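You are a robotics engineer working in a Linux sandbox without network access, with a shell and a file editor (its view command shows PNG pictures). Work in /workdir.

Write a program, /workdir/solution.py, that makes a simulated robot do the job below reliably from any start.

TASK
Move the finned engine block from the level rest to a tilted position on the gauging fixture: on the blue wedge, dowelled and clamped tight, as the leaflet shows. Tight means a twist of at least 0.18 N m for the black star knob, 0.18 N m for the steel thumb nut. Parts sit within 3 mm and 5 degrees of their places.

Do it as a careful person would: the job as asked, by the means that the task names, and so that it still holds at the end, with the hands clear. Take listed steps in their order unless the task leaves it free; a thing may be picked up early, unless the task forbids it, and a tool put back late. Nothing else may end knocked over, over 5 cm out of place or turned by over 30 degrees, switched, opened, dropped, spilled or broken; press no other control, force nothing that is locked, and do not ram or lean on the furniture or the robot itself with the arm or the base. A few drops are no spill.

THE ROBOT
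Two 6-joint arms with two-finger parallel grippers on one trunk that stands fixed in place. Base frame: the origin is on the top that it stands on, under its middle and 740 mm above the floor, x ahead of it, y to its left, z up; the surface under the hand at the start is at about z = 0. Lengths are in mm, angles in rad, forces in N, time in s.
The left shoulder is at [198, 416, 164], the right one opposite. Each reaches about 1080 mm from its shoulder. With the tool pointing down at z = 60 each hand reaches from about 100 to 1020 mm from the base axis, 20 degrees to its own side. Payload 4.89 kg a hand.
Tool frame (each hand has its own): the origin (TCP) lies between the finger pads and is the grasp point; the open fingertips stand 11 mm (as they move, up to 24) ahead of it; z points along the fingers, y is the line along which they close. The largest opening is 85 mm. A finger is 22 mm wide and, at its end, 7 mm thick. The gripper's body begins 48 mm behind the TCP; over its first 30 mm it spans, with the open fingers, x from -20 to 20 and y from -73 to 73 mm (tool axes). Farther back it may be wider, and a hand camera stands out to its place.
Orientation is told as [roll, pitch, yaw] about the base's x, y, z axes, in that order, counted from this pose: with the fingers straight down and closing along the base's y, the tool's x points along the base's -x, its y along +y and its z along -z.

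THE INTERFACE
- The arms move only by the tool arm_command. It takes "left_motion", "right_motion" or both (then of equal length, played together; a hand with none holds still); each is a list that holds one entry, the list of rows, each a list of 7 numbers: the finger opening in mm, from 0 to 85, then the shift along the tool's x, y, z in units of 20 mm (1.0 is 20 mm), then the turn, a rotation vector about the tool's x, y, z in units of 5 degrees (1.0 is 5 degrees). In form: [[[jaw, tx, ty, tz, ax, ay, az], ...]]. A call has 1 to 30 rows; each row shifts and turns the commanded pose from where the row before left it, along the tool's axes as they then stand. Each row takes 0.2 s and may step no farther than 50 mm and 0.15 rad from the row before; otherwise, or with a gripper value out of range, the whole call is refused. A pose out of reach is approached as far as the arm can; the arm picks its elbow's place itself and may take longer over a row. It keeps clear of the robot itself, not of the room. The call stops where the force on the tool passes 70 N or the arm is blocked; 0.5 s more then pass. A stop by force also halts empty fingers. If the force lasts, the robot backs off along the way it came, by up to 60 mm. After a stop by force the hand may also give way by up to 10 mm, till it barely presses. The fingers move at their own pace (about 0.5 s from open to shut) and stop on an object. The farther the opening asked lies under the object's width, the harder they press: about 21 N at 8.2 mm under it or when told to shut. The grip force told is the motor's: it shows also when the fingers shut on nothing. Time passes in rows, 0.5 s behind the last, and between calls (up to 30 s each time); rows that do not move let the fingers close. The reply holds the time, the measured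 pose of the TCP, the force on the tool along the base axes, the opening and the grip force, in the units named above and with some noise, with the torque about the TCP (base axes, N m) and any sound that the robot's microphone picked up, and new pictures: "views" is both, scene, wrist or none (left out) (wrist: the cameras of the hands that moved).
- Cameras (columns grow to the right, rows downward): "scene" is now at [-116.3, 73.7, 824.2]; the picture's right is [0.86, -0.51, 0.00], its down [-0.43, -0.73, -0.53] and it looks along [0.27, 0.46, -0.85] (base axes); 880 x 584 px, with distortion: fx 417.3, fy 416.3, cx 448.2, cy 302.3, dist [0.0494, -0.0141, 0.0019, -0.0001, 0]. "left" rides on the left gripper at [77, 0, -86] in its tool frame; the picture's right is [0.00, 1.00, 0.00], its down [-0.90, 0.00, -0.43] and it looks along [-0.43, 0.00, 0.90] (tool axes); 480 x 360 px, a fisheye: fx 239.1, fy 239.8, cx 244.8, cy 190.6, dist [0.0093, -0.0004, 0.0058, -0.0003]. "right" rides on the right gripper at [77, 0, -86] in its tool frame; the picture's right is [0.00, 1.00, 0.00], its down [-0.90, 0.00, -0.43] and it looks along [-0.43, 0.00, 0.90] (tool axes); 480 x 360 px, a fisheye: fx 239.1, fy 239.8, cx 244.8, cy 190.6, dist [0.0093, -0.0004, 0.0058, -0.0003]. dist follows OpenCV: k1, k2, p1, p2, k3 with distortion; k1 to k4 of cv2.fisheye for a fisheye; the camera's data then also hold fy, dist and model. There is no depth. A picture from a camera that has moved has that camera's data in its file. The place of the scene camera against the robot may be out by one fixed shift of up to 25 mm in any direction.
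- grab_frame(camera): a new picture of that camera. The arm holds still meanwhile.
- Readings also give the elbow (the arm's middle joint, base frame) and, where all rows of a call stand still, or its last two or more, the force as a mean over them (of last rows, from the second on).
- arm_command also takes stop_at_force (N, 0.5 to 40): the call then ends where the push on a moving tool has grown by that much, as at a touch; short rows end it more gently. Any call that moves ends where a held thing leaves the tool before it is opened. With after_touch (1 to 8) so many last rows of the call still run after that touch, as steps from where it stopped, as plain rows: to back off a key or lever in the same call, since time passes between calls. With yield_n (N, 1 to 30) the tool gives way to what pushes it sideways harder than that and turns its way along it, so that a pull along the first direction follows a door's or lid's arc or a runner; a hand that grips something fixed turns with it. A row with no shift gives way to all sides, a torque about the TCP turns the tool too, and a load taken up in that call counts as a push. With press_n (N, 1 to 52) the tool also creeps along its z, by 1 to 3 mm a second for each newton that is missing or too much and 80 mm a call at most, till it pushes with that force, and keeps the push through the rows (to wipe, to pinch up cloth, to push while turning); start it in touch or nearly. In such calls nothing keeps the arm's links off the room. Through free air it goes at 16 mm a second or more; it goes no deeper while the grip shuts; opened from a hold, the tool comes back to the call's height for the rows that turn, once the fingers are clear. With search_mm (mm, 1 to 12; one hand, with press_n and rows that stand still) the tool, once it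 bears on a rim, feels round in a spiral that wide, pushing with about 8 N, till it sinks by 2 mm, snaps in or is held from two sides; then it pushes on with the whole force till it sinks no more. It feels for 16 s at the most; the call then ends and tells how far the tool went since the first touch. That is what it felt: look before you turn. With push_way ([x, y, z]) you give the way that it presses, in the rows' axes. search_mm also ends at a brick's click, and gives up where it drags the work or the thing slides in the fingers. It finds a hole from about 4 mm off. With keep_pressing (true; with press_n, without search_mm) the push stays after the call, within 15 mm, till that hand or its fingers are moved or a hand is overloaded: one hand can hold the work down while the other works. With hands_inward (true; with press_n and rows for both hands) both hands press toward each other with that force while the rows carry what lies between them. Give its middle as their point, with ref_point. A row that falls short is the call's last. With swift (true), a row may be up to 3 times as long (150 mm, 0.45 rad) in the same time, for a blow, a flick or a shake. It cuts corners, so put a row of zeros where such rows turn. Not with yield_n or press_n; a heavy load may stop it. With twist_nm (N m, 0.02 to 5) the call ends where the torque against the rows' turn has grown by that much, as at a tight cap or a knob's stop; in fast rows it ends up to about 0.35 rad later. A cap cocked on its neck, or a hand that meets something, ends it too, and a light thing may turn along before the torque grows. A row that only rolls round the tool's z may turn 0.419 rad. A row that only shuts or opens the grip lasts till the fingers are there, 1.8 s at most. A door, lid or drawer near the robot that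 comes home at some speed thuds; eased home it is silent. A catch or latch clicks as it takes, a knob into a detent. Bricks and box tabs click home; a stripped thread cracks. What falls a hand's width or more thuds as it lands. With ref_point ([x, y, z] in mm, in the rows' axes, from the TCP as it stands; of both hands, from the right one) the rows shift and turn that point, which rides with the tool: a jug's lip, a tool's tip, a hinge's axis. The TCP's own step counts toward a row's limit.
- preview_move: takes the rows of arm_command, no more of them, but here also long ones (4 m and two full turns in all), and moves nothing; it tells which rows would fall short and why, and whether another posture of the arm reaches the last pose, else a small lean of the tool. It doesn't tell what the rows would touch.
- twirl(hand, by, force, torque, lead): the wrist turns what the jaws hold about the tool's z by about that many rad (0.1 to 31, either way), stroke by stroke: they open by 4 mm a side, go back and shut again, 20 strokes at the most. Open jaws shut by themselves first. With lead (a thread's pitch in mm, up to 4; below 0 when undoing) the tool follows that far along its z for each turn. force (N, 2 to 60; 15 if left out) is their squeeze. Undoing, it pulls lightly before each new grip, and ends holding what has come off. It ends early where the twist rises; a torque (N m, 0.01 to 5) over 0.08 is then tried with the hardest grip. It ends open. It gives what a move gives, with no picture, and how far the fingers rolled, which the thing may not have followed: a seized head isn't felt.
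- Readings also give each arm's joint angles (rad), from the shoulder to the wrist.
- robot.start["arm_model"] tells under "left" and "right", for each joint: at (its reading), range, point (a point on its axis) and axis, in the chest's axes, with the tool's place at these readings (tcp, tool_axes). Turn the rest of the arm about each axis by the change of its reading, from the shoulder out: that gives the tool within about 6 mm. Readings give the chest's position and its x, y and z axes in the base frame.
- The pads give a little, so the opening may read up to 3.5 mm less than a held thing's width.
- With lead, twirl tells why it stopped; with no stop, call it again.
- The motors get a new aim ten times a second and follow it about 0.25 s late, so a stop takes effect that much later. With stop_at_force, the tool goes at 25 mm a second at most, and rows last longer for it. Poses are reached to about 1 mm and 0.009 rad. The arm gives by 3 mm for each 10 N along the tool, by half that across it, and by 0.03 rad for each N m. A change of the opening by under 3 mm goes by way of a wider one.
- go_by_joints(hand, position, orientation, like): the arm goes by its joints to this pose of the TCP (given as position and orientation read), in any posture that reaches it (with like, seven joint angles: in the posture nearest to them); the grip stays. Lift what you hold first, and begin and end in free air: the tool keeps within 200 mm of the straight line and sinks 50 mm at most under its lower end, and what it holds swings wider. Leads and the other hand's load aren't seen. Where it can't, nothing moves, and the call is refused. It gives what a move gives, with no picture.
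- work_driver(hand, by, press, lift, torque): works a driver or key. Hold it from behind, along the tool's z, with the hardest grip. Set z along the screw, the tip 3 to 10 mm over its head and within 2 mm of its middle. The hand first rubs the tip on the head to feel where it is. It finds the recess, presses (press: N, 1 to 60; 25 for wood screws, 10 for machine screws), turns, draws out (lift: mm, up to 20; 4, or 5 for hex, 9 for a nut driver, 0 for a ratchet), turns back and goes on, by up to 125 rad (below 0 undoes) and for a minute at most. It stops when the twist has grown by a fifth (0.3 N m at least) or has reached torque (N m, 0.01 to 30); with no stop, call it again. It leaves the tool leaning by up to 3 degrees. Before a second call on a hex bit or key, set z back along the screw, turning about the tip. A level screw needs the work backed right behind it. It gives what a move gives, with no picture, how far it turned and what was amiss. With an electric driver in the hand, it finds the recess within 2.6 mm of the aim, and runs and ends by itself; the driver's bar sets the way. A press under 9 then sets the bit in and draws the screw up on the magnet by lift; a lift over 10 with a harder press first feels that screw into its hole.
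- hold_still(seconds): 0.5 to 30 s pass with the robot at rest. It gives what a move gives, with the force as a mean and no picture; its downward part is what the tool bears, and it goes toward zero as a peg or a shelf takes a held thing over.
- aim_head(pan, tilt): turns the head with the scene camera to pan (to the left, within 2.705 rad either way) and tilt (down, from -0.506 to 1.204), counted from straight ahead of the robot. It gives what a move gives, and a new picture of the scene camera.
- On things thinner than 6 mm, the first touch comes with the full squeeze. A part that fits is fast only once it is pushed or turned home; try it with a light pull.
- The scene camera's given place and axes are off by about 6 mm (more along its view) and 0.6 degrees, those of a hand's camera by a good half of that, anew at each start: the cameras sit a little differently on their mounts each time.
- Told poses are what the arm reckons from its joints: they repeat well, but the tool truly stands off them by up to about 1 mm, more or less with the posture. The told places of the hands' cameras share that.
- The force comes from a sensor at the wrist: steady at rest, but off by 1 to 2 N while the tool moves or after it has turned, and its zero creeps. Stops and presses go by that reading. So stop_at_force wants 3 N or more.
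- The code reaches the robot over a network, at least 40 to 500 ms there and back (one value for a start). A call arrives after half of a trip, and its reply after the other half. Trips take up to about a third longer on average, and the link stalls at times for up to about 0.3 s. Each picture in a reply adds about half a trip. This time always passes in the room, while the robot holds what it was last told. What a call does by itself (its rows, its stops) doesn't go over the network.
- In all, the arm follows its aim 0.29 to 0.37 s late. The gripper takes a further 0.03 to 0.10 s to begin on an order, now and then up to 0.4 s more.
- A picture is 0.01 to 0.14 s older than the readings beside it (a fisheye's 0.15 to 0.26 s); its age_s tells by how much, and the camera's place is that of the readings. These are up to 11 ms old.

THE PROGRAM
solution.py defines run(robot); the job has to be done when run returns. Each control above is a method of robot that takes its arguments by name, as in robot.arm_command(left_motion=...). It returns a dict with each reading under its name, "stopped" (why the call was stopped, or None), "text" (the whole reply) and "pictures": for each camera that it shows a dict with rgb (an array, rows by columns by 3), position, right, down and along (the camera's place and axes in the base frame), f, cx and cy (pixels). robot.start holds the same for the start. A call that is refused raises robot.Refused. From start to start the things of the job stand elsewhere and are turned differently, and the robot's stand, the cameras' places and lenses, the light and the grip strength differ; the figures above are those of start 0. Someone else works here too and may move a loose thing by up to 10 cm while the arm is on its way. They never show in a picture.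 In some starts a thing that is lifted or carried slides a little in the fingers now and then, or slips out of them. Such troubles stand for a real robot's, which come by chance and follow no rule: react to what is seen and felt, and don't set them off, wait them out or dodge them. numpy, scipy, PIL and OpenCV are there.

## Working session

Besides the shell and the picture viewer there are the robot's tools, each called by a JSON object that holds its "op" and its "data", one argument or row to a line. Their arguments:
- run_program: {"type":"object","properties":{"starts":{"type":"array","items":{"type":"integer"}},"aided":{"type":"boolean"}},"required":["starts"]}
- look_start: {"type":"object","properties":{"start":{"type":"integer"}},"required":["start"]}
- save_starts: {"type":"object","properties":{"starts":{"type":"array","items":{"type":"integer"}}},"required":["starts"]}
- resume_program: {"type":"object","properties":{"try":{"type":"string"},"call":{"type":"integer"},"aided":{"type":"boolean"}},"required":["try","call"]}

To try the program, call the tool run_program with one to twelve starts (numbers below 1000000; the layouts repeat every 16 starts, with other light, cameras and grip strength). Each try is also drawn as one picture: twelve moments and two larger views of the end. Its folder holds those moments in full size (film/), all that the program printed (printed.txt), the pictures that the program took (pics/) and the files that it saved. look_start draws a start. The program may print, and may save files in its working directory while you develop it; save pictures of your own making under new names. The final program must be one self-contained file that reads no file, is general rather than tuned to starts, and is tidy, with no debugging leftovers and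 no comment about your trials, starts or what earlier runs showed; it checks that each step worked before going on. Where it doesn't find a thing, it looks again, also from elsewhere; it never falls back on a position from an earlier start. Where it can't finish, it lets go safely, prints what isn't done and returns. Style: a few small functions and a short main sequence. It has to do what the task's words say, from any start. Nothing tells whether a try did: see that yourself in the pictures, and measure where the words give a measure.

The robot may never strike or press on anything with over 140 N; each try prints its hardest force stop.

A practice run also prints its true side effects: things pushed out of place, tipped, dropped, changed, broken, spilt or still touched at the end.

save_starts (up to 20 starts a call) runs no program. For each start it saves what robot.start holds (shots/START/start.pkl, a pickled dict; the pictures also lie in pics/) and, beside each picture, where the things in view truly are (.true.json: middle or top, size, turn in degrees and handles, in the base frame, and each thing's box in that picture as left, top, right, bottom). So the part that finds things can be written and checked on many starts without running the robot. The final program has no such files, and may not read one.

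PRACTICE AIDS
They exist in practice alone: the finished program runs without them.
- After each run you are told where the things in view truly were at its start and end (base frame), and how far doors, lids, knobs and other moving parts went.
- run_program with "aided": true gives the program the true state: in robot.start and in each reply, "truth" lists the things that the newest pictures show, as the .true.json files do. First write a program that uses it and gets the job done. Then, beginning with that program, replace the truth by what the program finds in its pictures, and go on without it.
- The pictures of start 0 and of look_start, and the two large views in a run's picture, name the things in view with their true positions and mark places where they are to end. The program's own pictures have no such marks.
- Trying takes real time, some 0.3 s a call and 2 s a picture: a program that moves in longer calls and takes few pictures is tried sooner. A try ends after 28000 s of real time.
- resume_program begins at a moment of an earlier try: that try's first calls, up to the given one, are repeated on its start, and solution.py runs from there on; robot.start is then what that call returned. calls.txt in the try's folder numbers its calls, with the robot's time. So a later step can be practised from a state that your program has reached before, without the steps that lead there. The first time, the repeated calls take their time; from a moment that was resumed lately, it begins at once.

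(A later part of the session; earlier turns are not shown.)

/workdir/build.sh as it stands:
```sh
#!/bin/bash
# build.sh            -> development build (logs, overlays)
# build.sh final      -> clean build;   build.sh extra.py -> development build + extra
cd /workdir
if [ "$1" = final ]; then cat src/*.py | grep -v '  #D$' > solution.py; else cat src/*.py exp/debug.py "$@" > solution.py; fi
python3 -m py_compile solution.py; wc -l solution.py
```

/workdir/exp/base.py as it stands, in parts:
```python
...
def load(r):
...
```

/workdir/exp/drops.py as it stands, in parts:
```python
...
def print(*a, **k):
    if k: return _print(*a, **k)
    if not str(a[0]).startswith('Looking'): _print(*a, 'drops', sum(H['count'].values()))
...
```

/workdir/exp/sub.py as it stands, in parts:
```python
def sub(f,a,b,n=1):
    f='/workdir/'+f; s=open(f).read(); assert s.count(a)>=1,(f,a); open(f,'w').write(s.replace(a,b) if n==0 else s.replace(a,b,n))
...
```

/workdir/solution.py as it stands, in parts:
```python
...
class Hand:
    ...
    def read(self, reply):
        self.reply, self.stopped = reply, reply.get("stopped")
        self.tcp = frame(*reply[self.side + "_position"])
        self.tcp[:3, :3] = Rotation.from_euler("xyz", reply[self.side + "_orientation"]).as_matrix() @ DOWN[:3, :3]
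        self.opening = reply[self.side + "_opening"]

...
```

```bash
cd /workdir && cat exp/drops.py && cat exp/debug.py && cat exp/lg.sh && cat exp/dropsum.py && ls runs | tail -20
```

```text
# practice harness: opens the fingers at random moments of a carry
_watch, _take, _play, _print = watch, take, Hand.play, print
H = dict(left=None, count={}, truth={}, rng=None)
def print(*a, **k):
    if k: return _print(*a, **k)
    if not str(a[0]).startswith('Looking'): _print(*a, 'drops', sum(H['count'].values()))
def watch(robot, bench):
    _watch(robot, bench); H['bench'] = bench
    H['rng'] = np.random.default_rng(int(robot.start['pictures']['scene']['rgb'].sum()) % 100000)
    snap = bench.left.snap
    def snap2():
        r = bench.left.robot.grab_frame(camera='left'); seen = {}
        for t in r.get('truth') or []: seen.setdefault(t['name'].split()[-1] if 'red' not in t['name'] else '', []).append(np.r_[t['centre'], t.get('tilt', 0)].round().tolist())
        H['truth'] = seen
        return r['pictures']['left']
    bench.left.snap = snap2
_show = show
def show(tag, views, kind, pose, **k):
    if tag == 'inspect': log('   truth', H['truth'].get(kind.name.split()[-1]))
    _show(tag, views, kind, pose, **k)
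def take(bench, part, *a):
    n = H['count'].get(id(part), 0)
    H['left'] = int(H['rng'].integers(2, 28)) if H['rng'].random() < (0.7, 0.25, 0)[min(n, 2)] else None
    H['part'] = part
    _take(bench, part, *a)
def play(self, poses, jaws=None, start=None, **options):
    if self.side == 'left' and H['left'] is not None and H['part'].held is not None and not options and len(poses) > 2 and self.holds():
        k = H['left']
        if k < len(poses):
            H['left'] = None; H['count'][id(H['part'])] = H['count'].get(id(H['part']), 0) + 1
            poses = list(poses[:k + 2]); _play(self, poses, [0] * k + [self.opening + 5] * (len(poses) - k))
            _play(self, [self.tcp] * 2); self.stopped = 'the held thing left the tool (harness)'
            log('DROP', H['part'].kind.name, self.tcp[:3, 3].round(), now(self))
            return False
        H['left'] -= len(poses)
    return _play(self, poses, jaws, start, **options)
Hand.play = play


import time
T0 = time.time()
np.set_printoptions(suppress=True, precision=2, linewidth=220)
LOG = open('log.txt', 'w')
CALLS = [0]
SHOWN = []
RECORD = open('record.pkl', 'wb')
def log(*a): print(*a, file=LOG, flush=True)
def told(kind, pose): return np.r_[centre(kind.shape, pose), np.degrees(np.arctan2(pose[1, 0], pose[0, 0])), angle(pose[:3, 2], UP)].round(1)
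def now(h):
    r = h.reply; s = h.side
    return 'c%d t%.0f r%.0f F%s jaw %.1f %s %s' % (CALLS[0], r['t'], time.time() - T0, np.array(r[s + '_ft_force']).round(1), h.opening, (h.stopped or '')[:90], r.get('sound') or '')
def said(h): return ' '.join(l for l in h.reply['text'].splitlines() if not l.startswith(('left_', 'right_', 'chest', 'head', 't:')))[:300]
def show(tag, views, kind, pose, things=(), **more):
    import pickle
    names = {id(k.shape): k.name for k in PLAINEST + [FIXTURE, LEAFLET]}
    pickle.dump(dict(tag=tag, kind=kind.name, pose=pose, call=CALLS[0], first=len(SHOWN) + 1, mount=View.mount, views=[(v.picture['position'], v.tcp, v.opening) for v in views],
                     things=[(names[id(s)], p) for s, p in things if id(s) in names], **more), RECORD); RECORD.flush()
    for v in views:
        im = cv2.resize(v.picture['rgb'], None, fx=2, fy=2, interpolation=cv2.INTER_CUBIC)
        for q in v.outline(kind.shape, pose, things)[1]: cv2.circle(im, tuple((2 * q + .5).round().astype(int)), 0, (255, 0, 255), -1)
        SHOWN.append(1)
        cv2.imwrite('v%03d_%s_%s.jpg' % (len(SHOWN), tag, kind.name.split()[-1]), im[:, :, ::-1], [cv2.IMWRITE_JPEG_QUALITY, 88])
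def watch(robot, bench):
    class Counted:
        def __getattr__(self, name):
            f = getattr(robot, name)
            if name in ('start', 'Refused'): return f
            def g(**k):
                r = f(**k); CALLS[0] += 1
                if r.get('sound'): log('    SOUND', r['sound'], 'c%d' % CALLS[0])
                return r
            return g
    bench.left.robot = bench.right.robot = Counted()
#!/bin/bash
# lg.sh run_start [from-regex] [n]  -> compact log
grep -v '^  stroke\|^  fixtu' runs/$1/log.txt | sed -e 's/stopped in row/STOP/; s/ (left hand)//; s/the force on the tool changed.*//; s/; the commanded.*//; s/  */ /g; s/\[ /[/g; s/ r[0-9]* F/ F/' | awk -v pat="$2" -v n="${3:-1000}" 'pat==""||$0~pat{on=1} on&&k++<n' | cut -c1-170
import sys,re
for run in sys.argv[1:]:
    L=open('/workdir/runs/%s/log.txt'%run).read().splitlines(); cur=None; out=[]
    def flush():
        if cur: print(run[4:], ' '.join(cur))
    for l in L:
        if l.startswith('DROP'):
            flush(); m=re.match(r'DROP \w+ ?(\w*) \[(.*?)\] (c\d+)',l); cur=[(m.group(1) or 'dowel')[:5], m.group(3), 'z'+m.group(2).split()[-1][:-1], ':']; first=True; skip=True
        elif cur is not None:
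            if l.startswith('   truth') and first and '[[' in l:
                T=eval(l[9:]); 
                if len(T)==1: cur.append('T(%d,%d,%d/%d)'%tuple(T[0])); first=False
            elif l.startswith('TROUBLE'):
                if skip: skip=False; continue
                cur.append('!'+''.join(w[0] for w in re.sub(r' c\d+ t.*','',l).split()[-4:]))
            elif l.startswith('inspect'): m=re.search(r'(\d\.\d\d) \[(.*?)\]',l); cur.append('i%s/%d'%(m.group(1)[1:],float(m.group(2).split()[-1])))
            elif l.startswith('grip'): cur.append('>'+re.search(r'seat|rest\d+',l).group(0).replace('rest','r'))
            elif l.startswith('push'): cur.append('PUSH')
            elif l.startswith('FITTED'): cur.append('OK'); flush(); cur=None
    flush()
041_start21
041_start22
041_start24
041_start26
041_start27
041_start28
041_start31
042_start16
043_start17
043_start18
043_start19
043_start20
043_start21
043_start22
043_start24
043_start25
043_start26
043_start27
043_start28
043_start31
```

```bash
cd /workdir && export OMP_NUM_THREADS=1 && ./build.sh exp/drops.py && python3 -c "
import ast,sys
ast.parse(open('solution.py').read()); print('ok')" && python3 -m pyflakes solution.py 2>/dev/null | head
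```

```text
1780 solution.py
ok
```

{"op": "run_program", "data": {
  "starts": [18,19],
  "aided": true
}}

```text
start 18: the program ran to its end; ended at 2129 s after 1190 calls; force stops 0; side effects: none; picture: runs/044_start18/film.png
truly, at the start (base frame, mm): blue tilt wedge middle [260.0, 187.0, 50.0], turned -90.0 degrees; steel dowel middle [163.0, 714.0, 18.0], turned -36.0 degrees; steel dowel middle [195.0, 674.0, 18.0], turned 22.0 degrees; finned engine block middle [384.0, 658.0, 39.0], turned 87.0 degrees; brass clamp disc middle [205.0, 791.0, 8.0], turned 100.0 degrees; steel thumb nut middle [193.0, 894.0, 9.0], turned -135.0 degrees; black star knob middle [504.0, 749.0, 13.0], turned 162.0 degrees; hinge pin middle [385.0, -63.0, 47.0], turned -90.0 degrees; nylon washer middle [320.0, -37.0, 21.0], turned -90.0 degrees; red tilt wedge middle [365.0, 194.0, 58.0], turned -90.0 degrees; nylon washer middle [320.0, -89.0, 21.0], turned -90.0 degrees; dowel holder middle [330.0, 840.0, 8.0], turned -90.0 degrees; flanged bush middle [255.0, -37.0, 18.0], turned -90.0 degrees; hinge pin middle [385.0, -167.0, 47.0], turned -90.0 degrees; flanged bush middle [255.0, -89.0, 18.0], turned -90.0 degrees; peg board middle [320.0, -115.0, 13.0], turned -90.0 degrees
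truly, at the end (base frame, mm): blue tilt wedge middle [285.0, 462.0, 66.0], turned -90.0 degrees; steel dowel middle [285.0, 525.0, 79.0], turned -66.0 degrees; steel dowel middle [285.0, 451.0, 53.0], turned 81.0 degrees; finned engine block middle [285.0, 476.0, 97.0], turned 90.0 degrees; brass clamp disc middle [285.0, 462.0, 136.0], turned -156.0 degrees; steel thumb nut middle [285.0, 400.0, 33.0], turned -81.0 degrees; black star knob middle [285.0, 456.0, 156.0], turned 80.0 degrees
The block is set up on the blue wedge, dowelled and clamped tight. drops 6

start 19: the program ran to its end; ended at 2809 s after 1198 calls; force stops 0; side effects: tilt dowel on the floor; picture: runs/044_start19/film.png
truly, at the start (base frame, mm): blue tilt wedge middle [260.0, 187.0, 50.0], turned -90.0 degrees; steel dowel middle [189.0, 632.0, 18.0], turned 123.0 degrees; steel dowel middle [222.0, 800.0, 18.0], turned -53.0 degrees; finned engine block middle [280.0, 692.0, 63.0], turned 142.0 degrees; brass clamp disc middle [403.0, 949.0, 8.0], turned 78.0 degrees; steel thumb nut middle [187.0, 870.0, 9.0], turned 82.0 degrees; black star knob middle [84.0, 720.0, 13.0], turned -105.0 degrees; dowel holder middle [330.0, 840.0, 8.0], turned -90.0 degrees; hinge pin middle [385.0, -63.0, 47.0], turned -90.0 degrees; nylon washer middle [320.0, -37.0, 21.0], turned -90.0 degrees; nylon washer middle [320.0, -89.0, 21.0], turned -90.0 degrees; flanged bush middle [255.0, -37.0, 18.0], turned -90.0 degrees; hinge pin middle [385.0, -167.0, 47.0], turned -90.0 degrees; red locking cap middle [320.0, -141.0, 18.0], turned 0.0 degrees; peg board middle [320.0, -115.0, 13.0], turned -90.0 degrees; flanged bush middle [255.0, -89.0, 18.0], turned -90.0 degrees
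truly, at the end (base frame, mm): blue tilt wedge middle [285.0, 462.0, 66.0], turned -90.0 degrees; steel dowel middle [-913.0, 724.0, -734.0], turned 140.0 degrees; steel dowel middle [285.0, 524.0, 79.0], turned -40.0 degrees; finned engine block middle [280.0, 692.0, 63.0], turned 143.0 degrees; brass clamp disc middle [403.0, 949.0, 8.0], turned 78.0 degrees; steel thumb nut middle [285.0, 400.0, 33.0], turned -79.0 degrees
Stopped, as the hand met something on its way to the dowel. Not done: dowel, engine block, clamp disc, star knob drops 5
```

```bash
cd /workdir && python3 exp/dropsum.py 044_start18 044_start19; grep -n "DROP\|TROUBLE" runs/044_start19/log.txt | cut -c1-170
```

```text
start18 wedge c87 z168 : T(327,447,73/29) i.68/21 >seat i.76/0 >seat !ootf i.84/0 >seat i.92/0 OK
start18 nut c244 z74 : T(192,893,9/0) i.82/0 >seat !ntmo i.74/180 >r90 !ntmo i.73/180 >r90 i.50/90 >r49 i.53/49 >seat i.72/0 i.68/0 OK
start18 dowel c605 z151 : i.69/90 >r0 !wttd i.62/90 PUSH i.02/90 !wiwe i.44/90 >r0
start18 dowel c745 z127 : i.58/90 >r90 !ntmo i.63/90 >r0 !ntmo i.62/90 >r0 i.82/0 >seat i.57/19 OK
start18 disc c967 z200 : T(474,705,8/180) i.69/180 >r77
start18 disc c1010 z75 : T(474,706,8/180) i.76/180 >r77 i.89/0 i.88/0 >seat i.82/19 OK
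start19 knob c59 z99 : T(205,781,15/50) i.63/53 PUSH i.59/53 >r0 i.75/0 >seat
start19 wedge c154 z168 : T(259,198,50/20) i.69/0 >seat i.92/0 OK
start19 dowel c326 z192 : i.73/90 PUSH i.76/90 >r90 i.85/90 >r0
start19 dowel c419 z45 : i.83/90 >r0 i.93/0 >seat i.76/20 OK
start19 dowel c520 z172 : i.60/0 i.51/0 i.55/7 >seat !fmtd i.43/0 >seat !dhbm i.41/90 PUSH i.35/90 !tttd i.34/90 !wiwe i.54/90 i.52/0 i.33/0 !wiwe i.42/3 i.54/6 >r0 !fmtd !ptlf i.51/90 PUSH !ptlf i.69/90 PUSH !wttd i.65/90 PUSH !wttd i.39/90 PUSH !wttd i.70/90 PUSH !wttd i.38/90 >r90 !wttd i.37/90 PUSH !wttd i.68/90 PUSH !wttd
43:DROP star knob [218. 790.  99.] c59 t152 r200 F[ 0.4 -0.3 -0.4] jaw 0.0 the held thing left the tool (harness) 
45:TROUBLE the left hand was stopped on its way: the held thing left the tool (harness) c59 t152 r200 F[ 0.4 -0.3 -0.4] jaw 0.0 the held thing left the tool (harness) 
89:DROP blue wedge [266. 188. 168.] c154 t389 r464 F[ 0.1 -0.4 -0.8] jaw 0.0 the held thing left the tool (harness) 
90:TROUBLE the blue wedge did not come along: the held thing left the tool (harness) c154 t389 r464 F[ 0.1 -0.4 -0.8] jaw 0.0 the held thing left the tool (harness) 
179:DROP dowel [298. 578. 192.] c326 t778 r887 F[ 1.7  0.  -0.8] jaw 0.0 the held thing left the tool (harness) 
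181:TROUBLE the left hand was stopped on its way: the held thing left the tool (harness) c326 t778 r887 F[ 1.7  0.  -0.8] jaw 0.0 the held thing left the tool (harness) 
225:DROP dowel [186. 851.  45.] c419 t978 r1108 F[ 1.5 -0.2  1.5] jaw 0.0 the held thing left the tool (harness) 
227:TROUBLE the left hand was stopped on its way: the held thing left the tool (harness) c419 t978 r1108 F[ 1.5 -0.2  1.5] jaw 0.0 the held thing left the tool (harness) 
284:DROP dowel [319. 619. 172.] c520 t1187 r1324 F[ 2.   0.7 -0.5] jaw 0.0 the held thing left the tool (harness) 
286:TROUBLE the left hand was stopped on its way: the held thing left the tool (harness) c520 t1187 r1324 F[ 2.   0.7 -0.5] jaw 0.0 the held thing left the tool (harness)
320:TROUBLE the fingers missed the dowel c577 t1312 r1462 F[ 0.1 -0.1  0.1] jaw 28.1  
341:TROUBLE the dowel has been moved c619 t1413 r1574 F[-2.8  0.2  0. ] jaw 27.7  
371:TROUBLE there is no room to take the dowel c679 t1568 r1741 F[ 5.9 -1.7  0.7] jaw 85.3  
389:TROUBLE the dowel is not where it was expected c712 t1632 r1817 F[ 1.   0.4 -0.9] jaw 85.3  
419:TROUBLE the dowel is not where it was expected c760 t1744 r1935 F[1.4 0.  0.9] jaw 85.3  
447:TROUBLE the fingers missed the dowel c808 t1854 r2071 F[-0.5  0.4 -0.1] jaw 28.1  
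459:TROUBLE the hand finds no place to look from c835 t1899 r2132 F[ 4.6 -0.4 -1.1] jaw 85.3  
481:TROUBLE the hand finds no place to look from c880 t1983 r2258 F[ 6.7 -0.9 -0.4] jaw 85.3  
500:TROUBLE the hand met something on its way to the dowel c922 t2135 r2374 F[ 0.3 -0.5  1.2] jaw 0.0 stopped in row 3 (left hand): the force on the tool changed by as mu
517:TROUBLE the hand met something on its way to the dowel c969 t2248 r2499 F[-0.1  0.2  0.7] jaw 0.0 stopped in row 3 (left hand): the force on the tool changed by as mu
536:TROUBLE the hand met something on its way to the dowel c1016 t2370 r2635 F[ 0.3 -0.4  0.4] jaw 0.0 stopped in row 3 (left hand): the force on the tool changed by as m
553:TROUBLE the hand met something on its way to the dowel c1062 t2483 r2763 F[ 0.3 -0.7  1. ] jaw 0.0 stopped in row 3 (left hand): the force on the tool changed by as m
572:TROUBLE the hand met something on its way to the dowel c1104 t2575 r2860 F[-0.9  0.1  1.2] jaw 52.6 stopped in row 3 (left hand): the force on the tool changed by as 
591:TROUBLE the hand met something on its way to the dowel c1148 t2684 r2985 F[0.2 0.8 2.2] jaw 69.8 stopped in row 3 (left hand): the force on the tool changed by as muc
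608:TROUBLE the hand met something on its way to the dowel c1193 t2795 r3108 F[-0.9  0.5  0.4] jaw 0.0 stopped in row 3 (left hand): the force on the tool changed by as m
```

```bash
cd /workdir && exp/lg.sh 044_start19 "c520" 400 | grep -v "travel\|sought" | cut -c1-150 | head -90
```

```text
DROP dowel [319. 619. 172.] c520 t1187 F[2. 0.7 -0.5] jaw 0.0 the held thing left the tool (harness) 
 astray [-0.12 0.54 -0.23 -0.05 0.17 -0.11] [-0.93 -0.28 2.24 1.84 1.76 -0.35] left joints allow a turn about the tool's z of: [2.618, -3.316] heard: 
TROUBLE the left hand was stopped on its way: the held thing left the tool (harness) c520 t1187 F[2. 0.7 -0.5] jaw 0.0 the held thing left the tool (h
 found dowel 0.41 (0.14) 2 [323.8 656.5 21.7 57.7 90. ]
 unsure 0.23 [324.5 652.4 21.7 -115.9 90. ]
 truth [[-913.0, 724.0, -734.0, 90.0], [285.0, 524.0, 79.0, 23.0]]
inspect dowel 0.60 [282.3 642.9 42. -0. 0. ] seat [-170.36 -2.5 -74.05 -15.65 -15.71 88.92] c557 t1264 F[-0.3 -0.3 0.3] jaw 85.0 
 unsure 0.25 [268.5 650.1 29.7 133.5 90. ]
 truth [[-913.0, 724.0, -734.0, 90.0], [285.0, 524.0, 79.0, 23.0]]
inspect dowel 0.51 [233.8 658.4 34. 0. 0. ] seat [-182.23 -51. -86.88 -15.66 -15.7 88.97] c564 t1281 F[-0.9 -0.1 1.1] jaw 85.0 
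 unsure 0.55 [234.6 660.9 29.8 -0.1 7.5]
 truth [[-913.0, 724.0, -734.0, 90.0], [285.0, 524.0, 79.0, 23.0]]
inspect dowel 0.55 [234.6 660.9 29.8 -0.1 7.5] seat [-183.71 -47.93 -91.74 -8.69 -20.11 90.3 ] c570 t1297 F[-0.3 -0.1 0.8] jaw 85.0 
grip dowel seat w12 take 8.6 leave 10.6 lean 10 7
take dowel 0.44 [-0.62 1.41 0.16 -0. -0. -0. ] c573 t1304 F[-0.6 -0.4 1. ] jaw 27.7 
 shut [-0.54 0.41 0.91 0.28 0.01 0.38] c576 t1310 F[-0.1 -0.1 0. ] jaw 0.0 
TROUBLE the fingers missed the dowel c577 t1312 F[0.1 -0.1 0.1] jaw 28.1 
 found dowel 0.37 (0.37) 2 [237.3 660.5 34. 0.2 0. ]
 unsure 0.43 [231.3 659.3 34. 0.2 0. ]
 truth [[-913.0, 724.0, -734.0, 90.0], [285.0, 524.0, 79.0, 23.0]]
inspect dowel 0.43 [231.3 659.3 34. 0.2 0. ] seat [-183.09 -53.54 -87.24 -15.7 -15.68 89.18] c612 t1388 F[0.6 0.1 0.1] jaw 85.0 
grip dowel seat w12 take 10.4 leave 10.6 lean 10 7
take dowel 0.25 [-0.51 1.61 -0. 0. 0. 0.01] c619 t1413 F[-2.8 0.2 0. ] jaw 27.7 
TROUBLE the dowel has been moved c619 t1413 F[-2.8 0.2 0. ] jaw 27.7 
 found dowel 0.53 (0.26) 2 [301.8 721.6 34. -0.2 0. ]
 unsure 0.33 [300.2 730.5 21.7 139.1 90. ]
 truth [[-913.0, 724.0, -734.0, 90.0], [285.0, 524.0, 79.0, 23.0]]
inspect dowel 0.41 [298.5 724.3 21.7 147. 90. ] seat [-254.98 -1.52 -107.28 -50.5 63.58 35.39] c654 t1491 F[1. 0.4 0.4] jaw 85.3 
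push left dowel 1 16 70 [365.39 698.84 38.15 -23.51 40.73 56.77] [-41.57 24. 0. ]
 pushed [-40.99 23.76 -0.05] c665 t1532 F[0.5 -0.7 -0.1] jaw 70.6 
 unsure 0.35 [263.8 741.3 21.7 157.6 90. ]
 truth [[-913.0, 724.0, -734.0, 90.0], [285.0, 524.0, 79.0, 23.0]]
inspect dowel 0.35 [263.8 741.3 21.7 157.6 90. ] seat [-270.68 -36.43 -113.04 -51.5 63.32 36.1 ] c675 t1553 F[0.8 0. -1. ] jaw 85.3 
TROUBLE there is no room to take the dowel c679 t1568 F[5.9 -1.7 0.7] jaw 85.3 
 found dowel 0.36 (0.36) 1 [267.6 743. 21.6 157. 90. ]
 unsure 0.34 [262.1 742. 21.6 -19.6 90. ]
 truth [[-913.0, 724.0, -734.0, 90.0], [285.0, 524.0, 79.0, 23.0]]
inspect dowel 0.34 [262.1 742. 21.6 -19.6 90. ] seat [-271.57 -37.98 -113.37 -50.68 63.54 35.52] c712 t1632 F[1. 0.4 -0.9] jaw 85.3 
TROUBLE the dowel is not where it was expected c712 t1632 F[1. 0.4 -0.9] jaw 85.3 
 found dowel 0.48 (0.09) 2 [299.6 720. 34. 0.4 0. ]
 unsure 0.42 [298.2 721. 34. -0.3 0. ]
 truth [[-913.0, 724.0, -734.0, 90.0], [285.0, 524.0, 79.0, 23.0]]
inspect dowel 0.54 [272.2 582.3 21.7 -3. 90. ] seat [-113.18 -30.64 -55.68 -76.06 54.98 53.29] c746 t1707 F[-0.5 -0.3 1.4] jaw 85.3 
 unsure 0.18 [272.1 583.8 21.7 -9.9 90. ]
 truth [[-913.0, 724.0, -734.0, 90.0], [285.0, 524.0, 79.0, 23.0]]
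inspect dowel 0.52 [246.4 521.9 34. 0. 0. ] seat [-53.89 -38.58 -40.2 -15.67 -15.7 89. ] c753 t1725 F[0.5 -0.8 0.4] jaw 85.3 
 unsure 0.33 [248.1 523.5 34. -0.4 0. ]
 truth [[-913.0, 724.0, -734.0, 90.0], [285.0, 524.0, 79.0, 23.0]]
inspect dowel 0.33 [248.1 523.5 34. -0.4 0. ] seat [-55.43 -36.82 -40.76 -15.6 -15.74 88.6 ] c760 t1744 F[1.4 0. 0.9] jaw 85.3 
TROUBLE the dowel is not where it was expected c760 t1744 F[1.4 0. 0.9] jaw 85.3 
 found dowel 0.46 (0.19) 2 [296.1 736.4 34. 0.1 0. ]
 unsure 0.36 [294.1 729. 21.7 141.1 90. ]
 truth [[-913.0, 724.0, -734.0, 90.0], [285.0, 524.0, 79.0, 23.0]]
inspect dowel 0.42 [308.3 713.1 33.6 0.1 3.8] seat [-232.63 24.37 -105.6 -15.87 -19.9 89.16] c795 t1824 F[-1.2 0.1 0. ] jaw 85.3 
 unsure 0.54 [305.6 712.7 33.1 0.3 6.6]
 truth [[-913.0, 724.0, -734.0, 90.0], [285.0, 524.0, 79.0, 23.0]]
inspect dowel 0.54 [305.6 712.7 33.1 0.3 6.6] seat [-231.51 22.24 -105.57 -16.06 -23.05 89.21] c801 t1838 F[-1.8 -0.2 0.5] jaw 85.3 
grip dowel rest0 w12 take -2.4 leave 12.0 lean 50 2
take dowel 0.51 [0.39 0.21 0.04 -0. -0. 0.01] c804 t1846 F[-2.2 -0.2 1.2] jaw 28.4 
 shut [-0.6 0.24 0.3 -0.25 0.05 0.04] c807 t1852 F[-0.3 0.4 -0.2] jaw 0.0 
TROUBLE the fingers missed the dowel c808 t1854 F[-0.5 0.4 -0.1] jaw 28.1 
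 found dowel 0.36 (0.36) 2 [487.7 -465. 18. 0.1 0. ]
TROUBLE the hand finds no place to look from c835 t1899 F[4.6 -0.4 -1.1] jaw 85.3 
 found dowel 0.51 (0.51) 2 [493. -466.7 18. -0.1 0. ]
 unsure 0.51 [481.4 -481.6 5.7 -76.1 90. ]
 truth [[-913.0, 724.0, -734.0, 90.0], [285.0, 524.0, 79.0, 23.0]]
inspect dowel 0.51 [481.4 -481.6 5.7 -76.1 90. ] seat [909.71 195.81 299.44 147.01 0.61 -102.96] c865 t1971 F[2.9 -0.5 1.5] jaw 85.0 
push right dowel 19 52 0 [490.18 -472.81 28.1 52.38 21.7 -126.46] [-33.94 -33.94 0. ]
 pushed [-33.28 -34.39 -0.1 ] c875 t2012 F[0.5 0.4 -0.8] jaw 0.0 
TROUBLE the hand finds no place to look from c880 t1983 F[6.7 -0.9 -0.4] jaw 85.3 
 found dowel 0.59 (0.07) 2 [234.2 -317.4 5.7 -58.6 90. ]
 truth [[-913.0, 724.0, -734.0, 90.0], [285.0, 524.0, 79.0, 23.0]]
inspect dowel 0.69 [237. -315.7 5.7 86.7 90. ] seat [719.81 -48.59 230.24 0.24 70.01 -0.14] c914 t2105 F[4. -0.3 -2.3] jaw 85.0 
push left dowel 3 48 0 [249.57 -322.97 25.92 18.07 -31.29 -116.78] [-41.57 24. 0. ]
TROUBLE the hand met something on its way to the dowel c922 t2135 F[0.3 -0.5 1.2] jaw 0.0 STOP 3: 
 truth [[-913.0, 724.0, -734.0, 90.0], [285.0, 524.0, 79.0, 23.0]]
inspect dowel 0.65 [237.1 -315.9 5.7 87. 90. ] seat [719.98 -48.37 230.33 0.48 70.01 -0.31] c961 t2219 F[-6.6 0.8 -1. ] jaw 85.3 
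push left dowel 6 50 0 [247.63 -318.71 29.69 -42.81 5.64 159.78] [-46.36 12.42 0. ]
TROUBLE the hand met something on its way to the dowel c969 t2248 F[-0.1 0.2 0.7] jaw 0.0 STOP 3: 
 unsure 0.39 [231.2 -318.3 5.7 -116. 90. ]
 truth [[-913.0, 724.0, -734.0, 90.0], [285.0, 524.0, 79.0, 23.0]]
inspect dowel 0.39 [231.2 -318.3 5.7 -116. 90. ] seat [722.26 -54.09 231.12 0.85 70.01 -0.57] c1008 t2335 F[-6.5 0.4 0.7] jaw 85.3 
push left dowel 6 49 0 [243.7 -325.5 25.92 18.07 -31.29 -116.78] [-41.57 24. 0. ]
TROUBLE the hand met something on its way to the dowel c1016 t2370 F[0.3 -0.4 0.4] jaw 0.0 STOP 3: 
 truth [[-913.0, 724.0, -734.0, 90.0], [285.0, 524.0, 79.0, 23.0]]
inspect dowel 0.70 [237. -315.8 5.7 -99.5 90. ] seat [719.93 -48.57 230.31 0.22 70.01 -0.12] c1054 t2453 F[-5.9 1. -0.5] jaw 85.3 
push left dowel 5 49 0 [249.6 -323.12 25.95 18.07 -31.29 -116.78] [-41.57 24. 0. ]
TROUBLE the hand met something on its way to the dowel c1062 t2483 F[0.3 -0.7 1. ] jaw 0.0 STOP 3: 
 unsure 0.38 [231.8 -317.5 5.7 82.3 90. ]
 truth [[-913.0, 724.0, -734.0, 90.0], [285.0, 524.0, 79.0, 23.0]]
```

View /workdir/runs/044_start19/film.png

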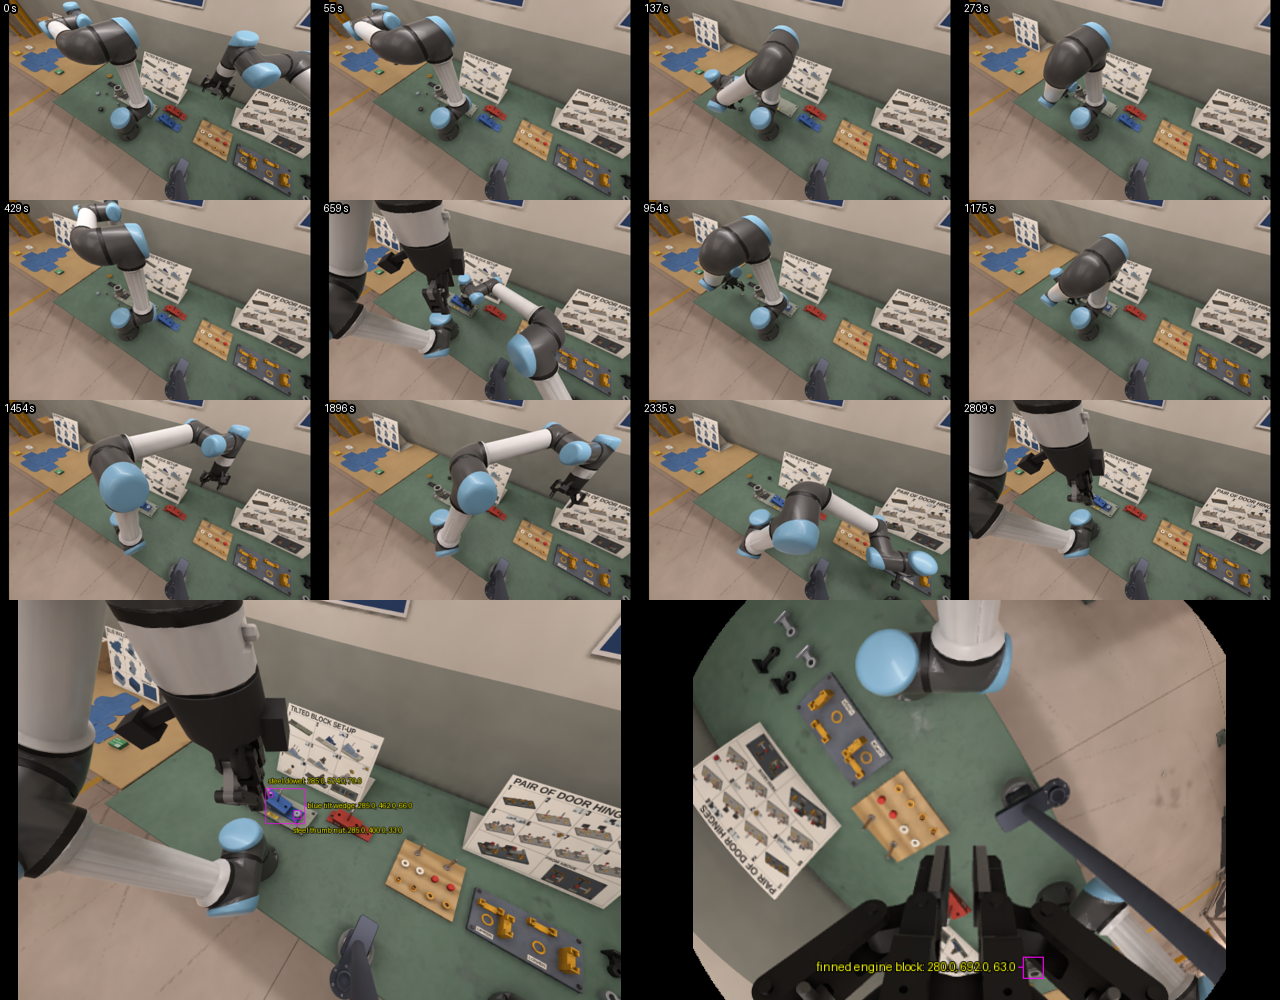

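```bash
cd /workdir && grep -n "DROP\|TROUBLE" runs/044_start18/log.txt | cut -c1-250; exp/lg.sh 044_start18 "c244" 70 | grep -v "travel\|sought" | cut -c1-150
```

```text
56:DROP blue wedge [288. 464. 168.] c87 t174 r229 F[ 0.3 -0.3  0. ] jaw 0.0 the held thing left the tool (harness) 
58:TROUBLE the left hand was stopped on its way: the held thing left the tool (harness) c87 t174 r229 F[ 0.3 -0.3  0. ] jaw 0.0 the held thing left the tool (harness) 
91:TROUBLE the blue wedge has slipped out of the fingers c160 t301 r372 F[ 0.1  0.  -1.2] jaw 0.0  
134:DROP thumb nut [192. 897.  74.] c244 t450 r576 F[ 0.8 -0.5 -0.5] jaw 0.0 the held thing left the tool (harness) 
135:TROUBLE the thumb nut did not come along: the held thing left the tool (harness) c244 t450 r576 F[ 0.8 -0.5 -0.5] jaw 0.0 the held thing left the tool (harness) 
155:TROUBLE the thumb nut did not come along: stopped in row 7 (left hand): the held thing left the tool; the commanded pose is now the measured one c288 t530 r685 F[-0.2 -0.4 -0.2] jaw 0.0 stopped in row 7 (left hand): the held thing left the tool; 
175:TROUBLE the thumb nut did not come along: stopped in row 7 (left hand): the held thing left the tool; the commanded pose is now the measured one c331 t606 r763 F[-0.3  0.   0.2] jaw 0.0 stopped in row 7 (left hand): the held thing left the tool; 
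297:TROUBLE the left hand was stopped on its way: stopped in row 1 (left hand): the held thing left the tool; the commanded pose is now the measured one c559 t1026 r1230 F[ 0.4 -1.1 -2.2] jaw 0.0 stopped in row 1 (left hand): the held thing left the 
319:DROP dowel [345. 702. 151.] c605 t1101 r1319 F[ 0.6 -0.5 -0.9] jaw 0.0 the held thing left the tool (harness) 
321:TROUBLE the left hand was stopped on its way: the held thing left the tool (harness) c605 t1101 r1319 F[ 0.6 -0.5 -0.9] jaw 0.0 the held thing left the tool (harness) 
340:TROUBLE the hand met something on its way to the dowel c644 t1166 r1396 F[-1.4  0.8  1.5] jaw 28.1 stopped in row 3 (left hand): the force on the tool changed by as much as was asked; the c 
365:TROUBLE the dowel is not where it was expected c702 t1282 r1517 F[ 0.5 -1.6  0.2] jaw 85.2  
389:DROP dowel [429. 487. 127.] c745 t1356 r1612 F[0.  0.3 0.1] jaw 0.0 the held thing left the tool (harness) 
391:TROUBLE the left hand was stopped on its way: the held thing left the tool (harness) c745 t1356 r1612 F[0.  0.3 0.1] jaw 0.0 the held thing left the tool (harness) 
416:TROUBLE the left hand was stopped on its way: stopped in row 12 (left hand): the held thing left the tool; the commanded pose is now the measured one c789 t1429 r1705 F[ 0.   0.6 -0.3] jaw 0.0 stopped in row 12 (left hand): the held thing left th
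436:TROUBLE the dowel did not come along: stopped in row 7 (left hand): the held thing left the tool; the commanded pose is now the measured one c833 t1504 r1793 F[-0.3 -0.6  0. ] jaw 0.0 stopped in row 7 (left hand): the held thing left the tool; th
515:DROP clamp disc [444. 625. 200.] c967 t1724 r2064 F[ 0.1 -0.1 -0.2] jaw 0.0 the held thing left the tool (harness) 
517:TROUBLE the left hand was stopped on its way: the held thing left the tool (harness) c967 t1724 r2064 F[ 0.1 -0.1 -0.2] jaw 0.0 the held thing left the tool (harness) 
537:DROP clamp disc [469. 703.  75.] c1010 t1794 r2150 F[ 0.4 -1.2 -0.5] jaw 0.0 the held thing left the tool (harness) 
538:TROUBLE the clamp disc did not come along: the held thing left the tool (harness) c1010 t1794 r2150 F[ 0.4 -1.2 -0.5] jaw 0.0 the held thing left the tool (harness) 
DROP thumb nut [192. 897. 74.] c244 t450 F[0.8 -0.5 -0.5] jaw 0.0 the held thing left the tool (harness) 
TROUBLE the thumb nut did not come along: the held thing left the tool (harness) c244 t450 F[0.8 -0.5 -0.5] jaw 0.0 the held thing left the tool (harn
 found thumb nut 0.73 (0.28) 4 [191.8 891.6 8.8 1.2 0. ]
 truth [[192.0, 893.0, 9.0, 0.0]]
inspect thumb nut 0.82 [192. 892.6 8.6 0.8 0. ] seat [-492.87 -92.64 -23.29 0.04 0.06 90.72] c281 t517 F[-0.5 -0.6 -0.1] jaw 85.2 
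grip thumb nut seat w29 take 11.7 leave 9.0 lean 10 7
take thumb nut 0.82 [-0.3 0.37 -0.01 -0. -0. 0.01] c284 t522 F[-0.4 0.1 0.3] jaw 45.2 
 shut [0.79 0.13 -0.27 0.28 -0.09 0.06] c287 t527 F[-0.6 -0.7 0.4] jaw 29.1 
TROUBLE the thumb nut did not come along: STOP 7: the held thing left the tool
 found thumb nut 0.69 (0.07) 4 [233.1 870.1 9. 0.2 0. ]
 truth [[233.0, 871.0, 9.0, 180.0]]
inspect thumb nut 0.74 [233. 870.4 8.7 179.5 180. ] seat [-470.71 -51.68 -5.23 126.64 -127.83 -0.05] c323 t593 F[-0.3 -0.6 -0.1] jaw 84.8 
grip thumb nut rest90 w29 take -0.8 leave 12.0 lean 150 9
take thumb nut 0.69 [-0.52 0.05 0.03 0. -0. -0. ] c327 t599 F[0.2 -1.1 1. ] jaw 44.8 
 shut [0.19 -0.94 -0.42 -0.11 -0.14 0.5 ] c330 t604 F[0.3 -0.2 0.6] jaw 30.0 
TROUBLE the thumb nut did not come along: STOP 7: the held thing left the tool
 found thumb nut 0.74 (0.11) 4 [224.4 869.1 9. -0.7 0. ]
 truth [[225.0, 870.0, 9.0, 180.0]]
inspect thumb nut 0.73 [225.1 869.9 8.6 -179.7 180. ] seat [-470.21 -59.63 -5.33 127.55 -126.93 -0.05] c369 t675 F[-0.3 0.6 -2.2] jaw 85.2 
grip thumb nut rest90 w29 take -0.8 leave 12.0 lean 150 7
take thumb nut 0.60 [-0.41 0.07 0.02 -0. -0. -0. ] c373 t681 F[-0.3 0. 0. ] jaw 45.2 
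 shut [0.04 0.39 -0.68 0.04 -0.08 -0.13] c376 t687 F[0.2 0. 0.8] jaw 30.0 
 hold [0.44 0.33 0.18 0.15 0.25 0.09 0.03] [-0.02 0.09 0.01 -0. 0.01 -0.37] c378 t689 F[0.1 -0.4 -0.9] jaw 30.0 
 hold [0.63 0.48 0.29 0.38 0.52 0.16 0.39] [0.19 0.11 -0.01 -0.01 0.05 -0.3 ] c381 t695 F[-0.6 2.7 -3.2] jaw 29.6 
 over [-23.78 0.38 0. 0.22 -0.09 0.31] c383 t697 F[0.1 1.5 0.2] jaw 29.6 
 touch 1.4 [-1.32 0.54 -0.08 -0.29 0.26 -0.09] c384 t699 F[0. -0.5 -0.8] jaw 29.1 STOP 8: 
 unsure 0.50 [200.3 840.8 13.9 112.8 90. ]
```

```bash
cd /workdir && cat exp/truth.py | head -30; ls shots | head -50 | tr '\n' ' '; python3 - <<'E'
import json,glob,numpy as np
for s in range(16):
    T={}
    for f in glob.glob(f'shots/{s}/pics/*.true.json')+glob.glob(f'shots/{s}/*.true.json'):
        d=json.load(open(f))
        L=d if isinstance(d,list) else d.get('things',d)
        for t in L:
            c=t.get('centre') or t.get('middle') or t.get('top')
            T[(t['name'],tuple(np.round(c)))]=c
    fx=np.array([285-50*(s==6),560-400*(s==15)])
    own=[(round(np.linalg.norm(np.array(c[:2])-fx)),n[0][-8:]) for n,c in T.items() if any(k in n[0] for k in('wedge','dowel','block','disc','thumb','star'))]
    oth=[(round(np.linalg.norm(np.array(c[:2])-fx)),n[0]) for n,c in T.items() if not any(k in n[0] for k in('wedge','dowel','block','disc','thumb','star'))]
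    print(s,max(own) if own else None,min(oth) if oth else None)
E
```

```text
"truth of the 16 layouts as poses (offline only); needs src a"
import json
def truth_of(s):
    seen={}
    for c in ['scene','left','right']:
        for t in json.load(open(f'/workdir/shots/{s%16}/pics/000_{c}.true.json'))['things']: seen[(t['name'],tuple(t['centre']))]=t
    out={}
    for (n,c),t in sorted(seen.items()): out.setdefault(n.split()[-1] if 'wedge' not in n else n.split()[0],[]).append((np.array(c),t.get('yaw',0),t.get('tilt',0)))
    return out

import glob
_t=truth_of
def truth_of(s):
    T=_t(s)
    for f in glob.glob('/workdir/runs/03[013]_start%d/views.json'%(s%16+16))*(s%16!=8):
        seen={(t['name'],tuple(t['centre'])):t for v in json.load(open(f))[:9] for t in v['truth']}
        new={}
        for (n,c),t in sorted(seen.items()): new.setdefault(n.split()[-1] if 'wedge' not in n else n.split()[0],[]).append((np.array(c),t.get('yaw',0),t.get('tilt',0)))
        T.update(new)
    return T
0 1 10 11 12 13 14 15 2 24 3 32 33 34 35 36 37 38 39 4 40 41 42 43 44 45 46 47 5 56 6 7 72 8 88 9 0 (374, 'lt wedge') (598, 'flanged bush')
1 (404, 'el dowel') (598, 'flanged bush')
2 (375, 'lt wedge') (598, 'flanged bush')
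3 (407, 'amp disc') (598, 'flanged bush')
4 (375, 'lt wedge') (598, 'flanged bush')
5 (494, 'el dowel') (598, 'flanged bush')
6 (403, 'el dowel') (598, 'flanged bush')
7 (425, 'el dowel') (598, 'flanged bush')
8 (431, 'humb nut') (220, 'leaflet')
9 (451, 'humb nut') (598, 'flanged bush')
10 (375, 'lt wedge') (598, 'flanged bush')
11 (390, 'tar knob') (598, 'flanged bush')
12 (375, 'lt wedge') (598, 'flanged bush')
13 (388, 'el dowel') (598, 'flanged bush')
14 (404, 'amp disc') (598, 'flanged bush')
15 (398, 'el dowel') (330, 'leaflet')
```

```bash
cd /workdir && cp -r src exp/src_ctx10 && cat exp/sub.py && python3 - <<'E'
exec(open('exp/sub.py').read())
E
./build.sh final; awk 'length>120{n++} length>130{m++} END{print n,m}' solution.py; grep -n '.\{131,\}' src/*.py | grep -v '  #D$' | cut -c1-220
```

```text
def sub(f,a,b,n=1):
    f='/workdir/'+f; s=open(f).read(); assert s.count(a)>=1,(f,a); open(f,'w').write(s.replace(a,b) if n==0 else s.replace(a,b,n))
def between(f,a,b,new):
    f='/workdir/'+f; s=open(f).read(); i=s.index(a); j=s.index(b,i) if b else len(s); open(f,'w').write(s[:i]+new+s[j:])
1666 solution.py
43 12
src/c_fit.py:74:    link = [(14, half + 12, tip - 41), (14, half + 34, tip - 43), (14, half / 2 + 58, -58), (14, half / 2 + 50, -75), (14, 22, -70)]
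src/d_parts.py:45:        guesses = [guess @ frame(rz=spin) for guess in guesses for spin in (self.spins if guess[2, 2] ** 2 > 0.8 and self.thread else [0])]
src/d_parts.py:108:DISC.stages = [resting(DISC.shape, ry=tilt) for tilt in (0, 77, 180)]  # It would roll on its rim; a little short of that, it tips upright.
src/e_find.py:134:    attitudes = [frame(rz=numbers(oblong_pose)[5] + half + turn) @ resting(kind.shape) for half in (0, 180) for turn in (-2, 0, 2)]
src/f_bench.py:108:            pose, share = fit(FIXTURE.shape, pose, views, (5, 5, 0.5, 0.1, 0.1, 1), reaches=(12, 8, 6, 4, 3, 2, 1.5, 1.5), calibrate=True)
src/f_bench.py:138:        far = norm(points - self.fixture.pose[:3, 3], axis=1) - 550 if self.drop is None else norm((points - self.drop)[:, :2], axis=1) - 100
src/f_bench.py:140:        return np.clip(far / 2000, 0, 0.2) + 0.5 * buried + 0.12 * sum(norm(points - other, axis=1) < 25 for other in self.doubted)
src/f_bench.py:152:        found = [(share - self.unlikely(centre(part.kind.shape, pose)[None])[0], pose, guesses) for share, pose, guesses in found if share]
src/f_bench.py:177:                share, part.pose, part.guesses = max(before, self.seek(part, clues, allowed, part.kind.core > 20), key=lambda one: one[0])
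src/g_skills.py:204:            seen, share = fit(part.support.kind.shape, support, [view], (0.9, 0.9, 0.3, 0.03, 0.03, 0.2), others, frame(*goal[:3, 3]), (3, 2, 1.5))
src/g_skills.py:305:        self.hand, self.wide, self.base = hand, kind.width + FINGER_ROOM, seat @ frame(z=kind.finger_height + fingertip(kind.width))
src/h_main.py:96:        print(f"Stopped, as {trouble}. Not done:", ", ".join(part.kind.name for part in bench.job if not part.fitted) or "parking")
```

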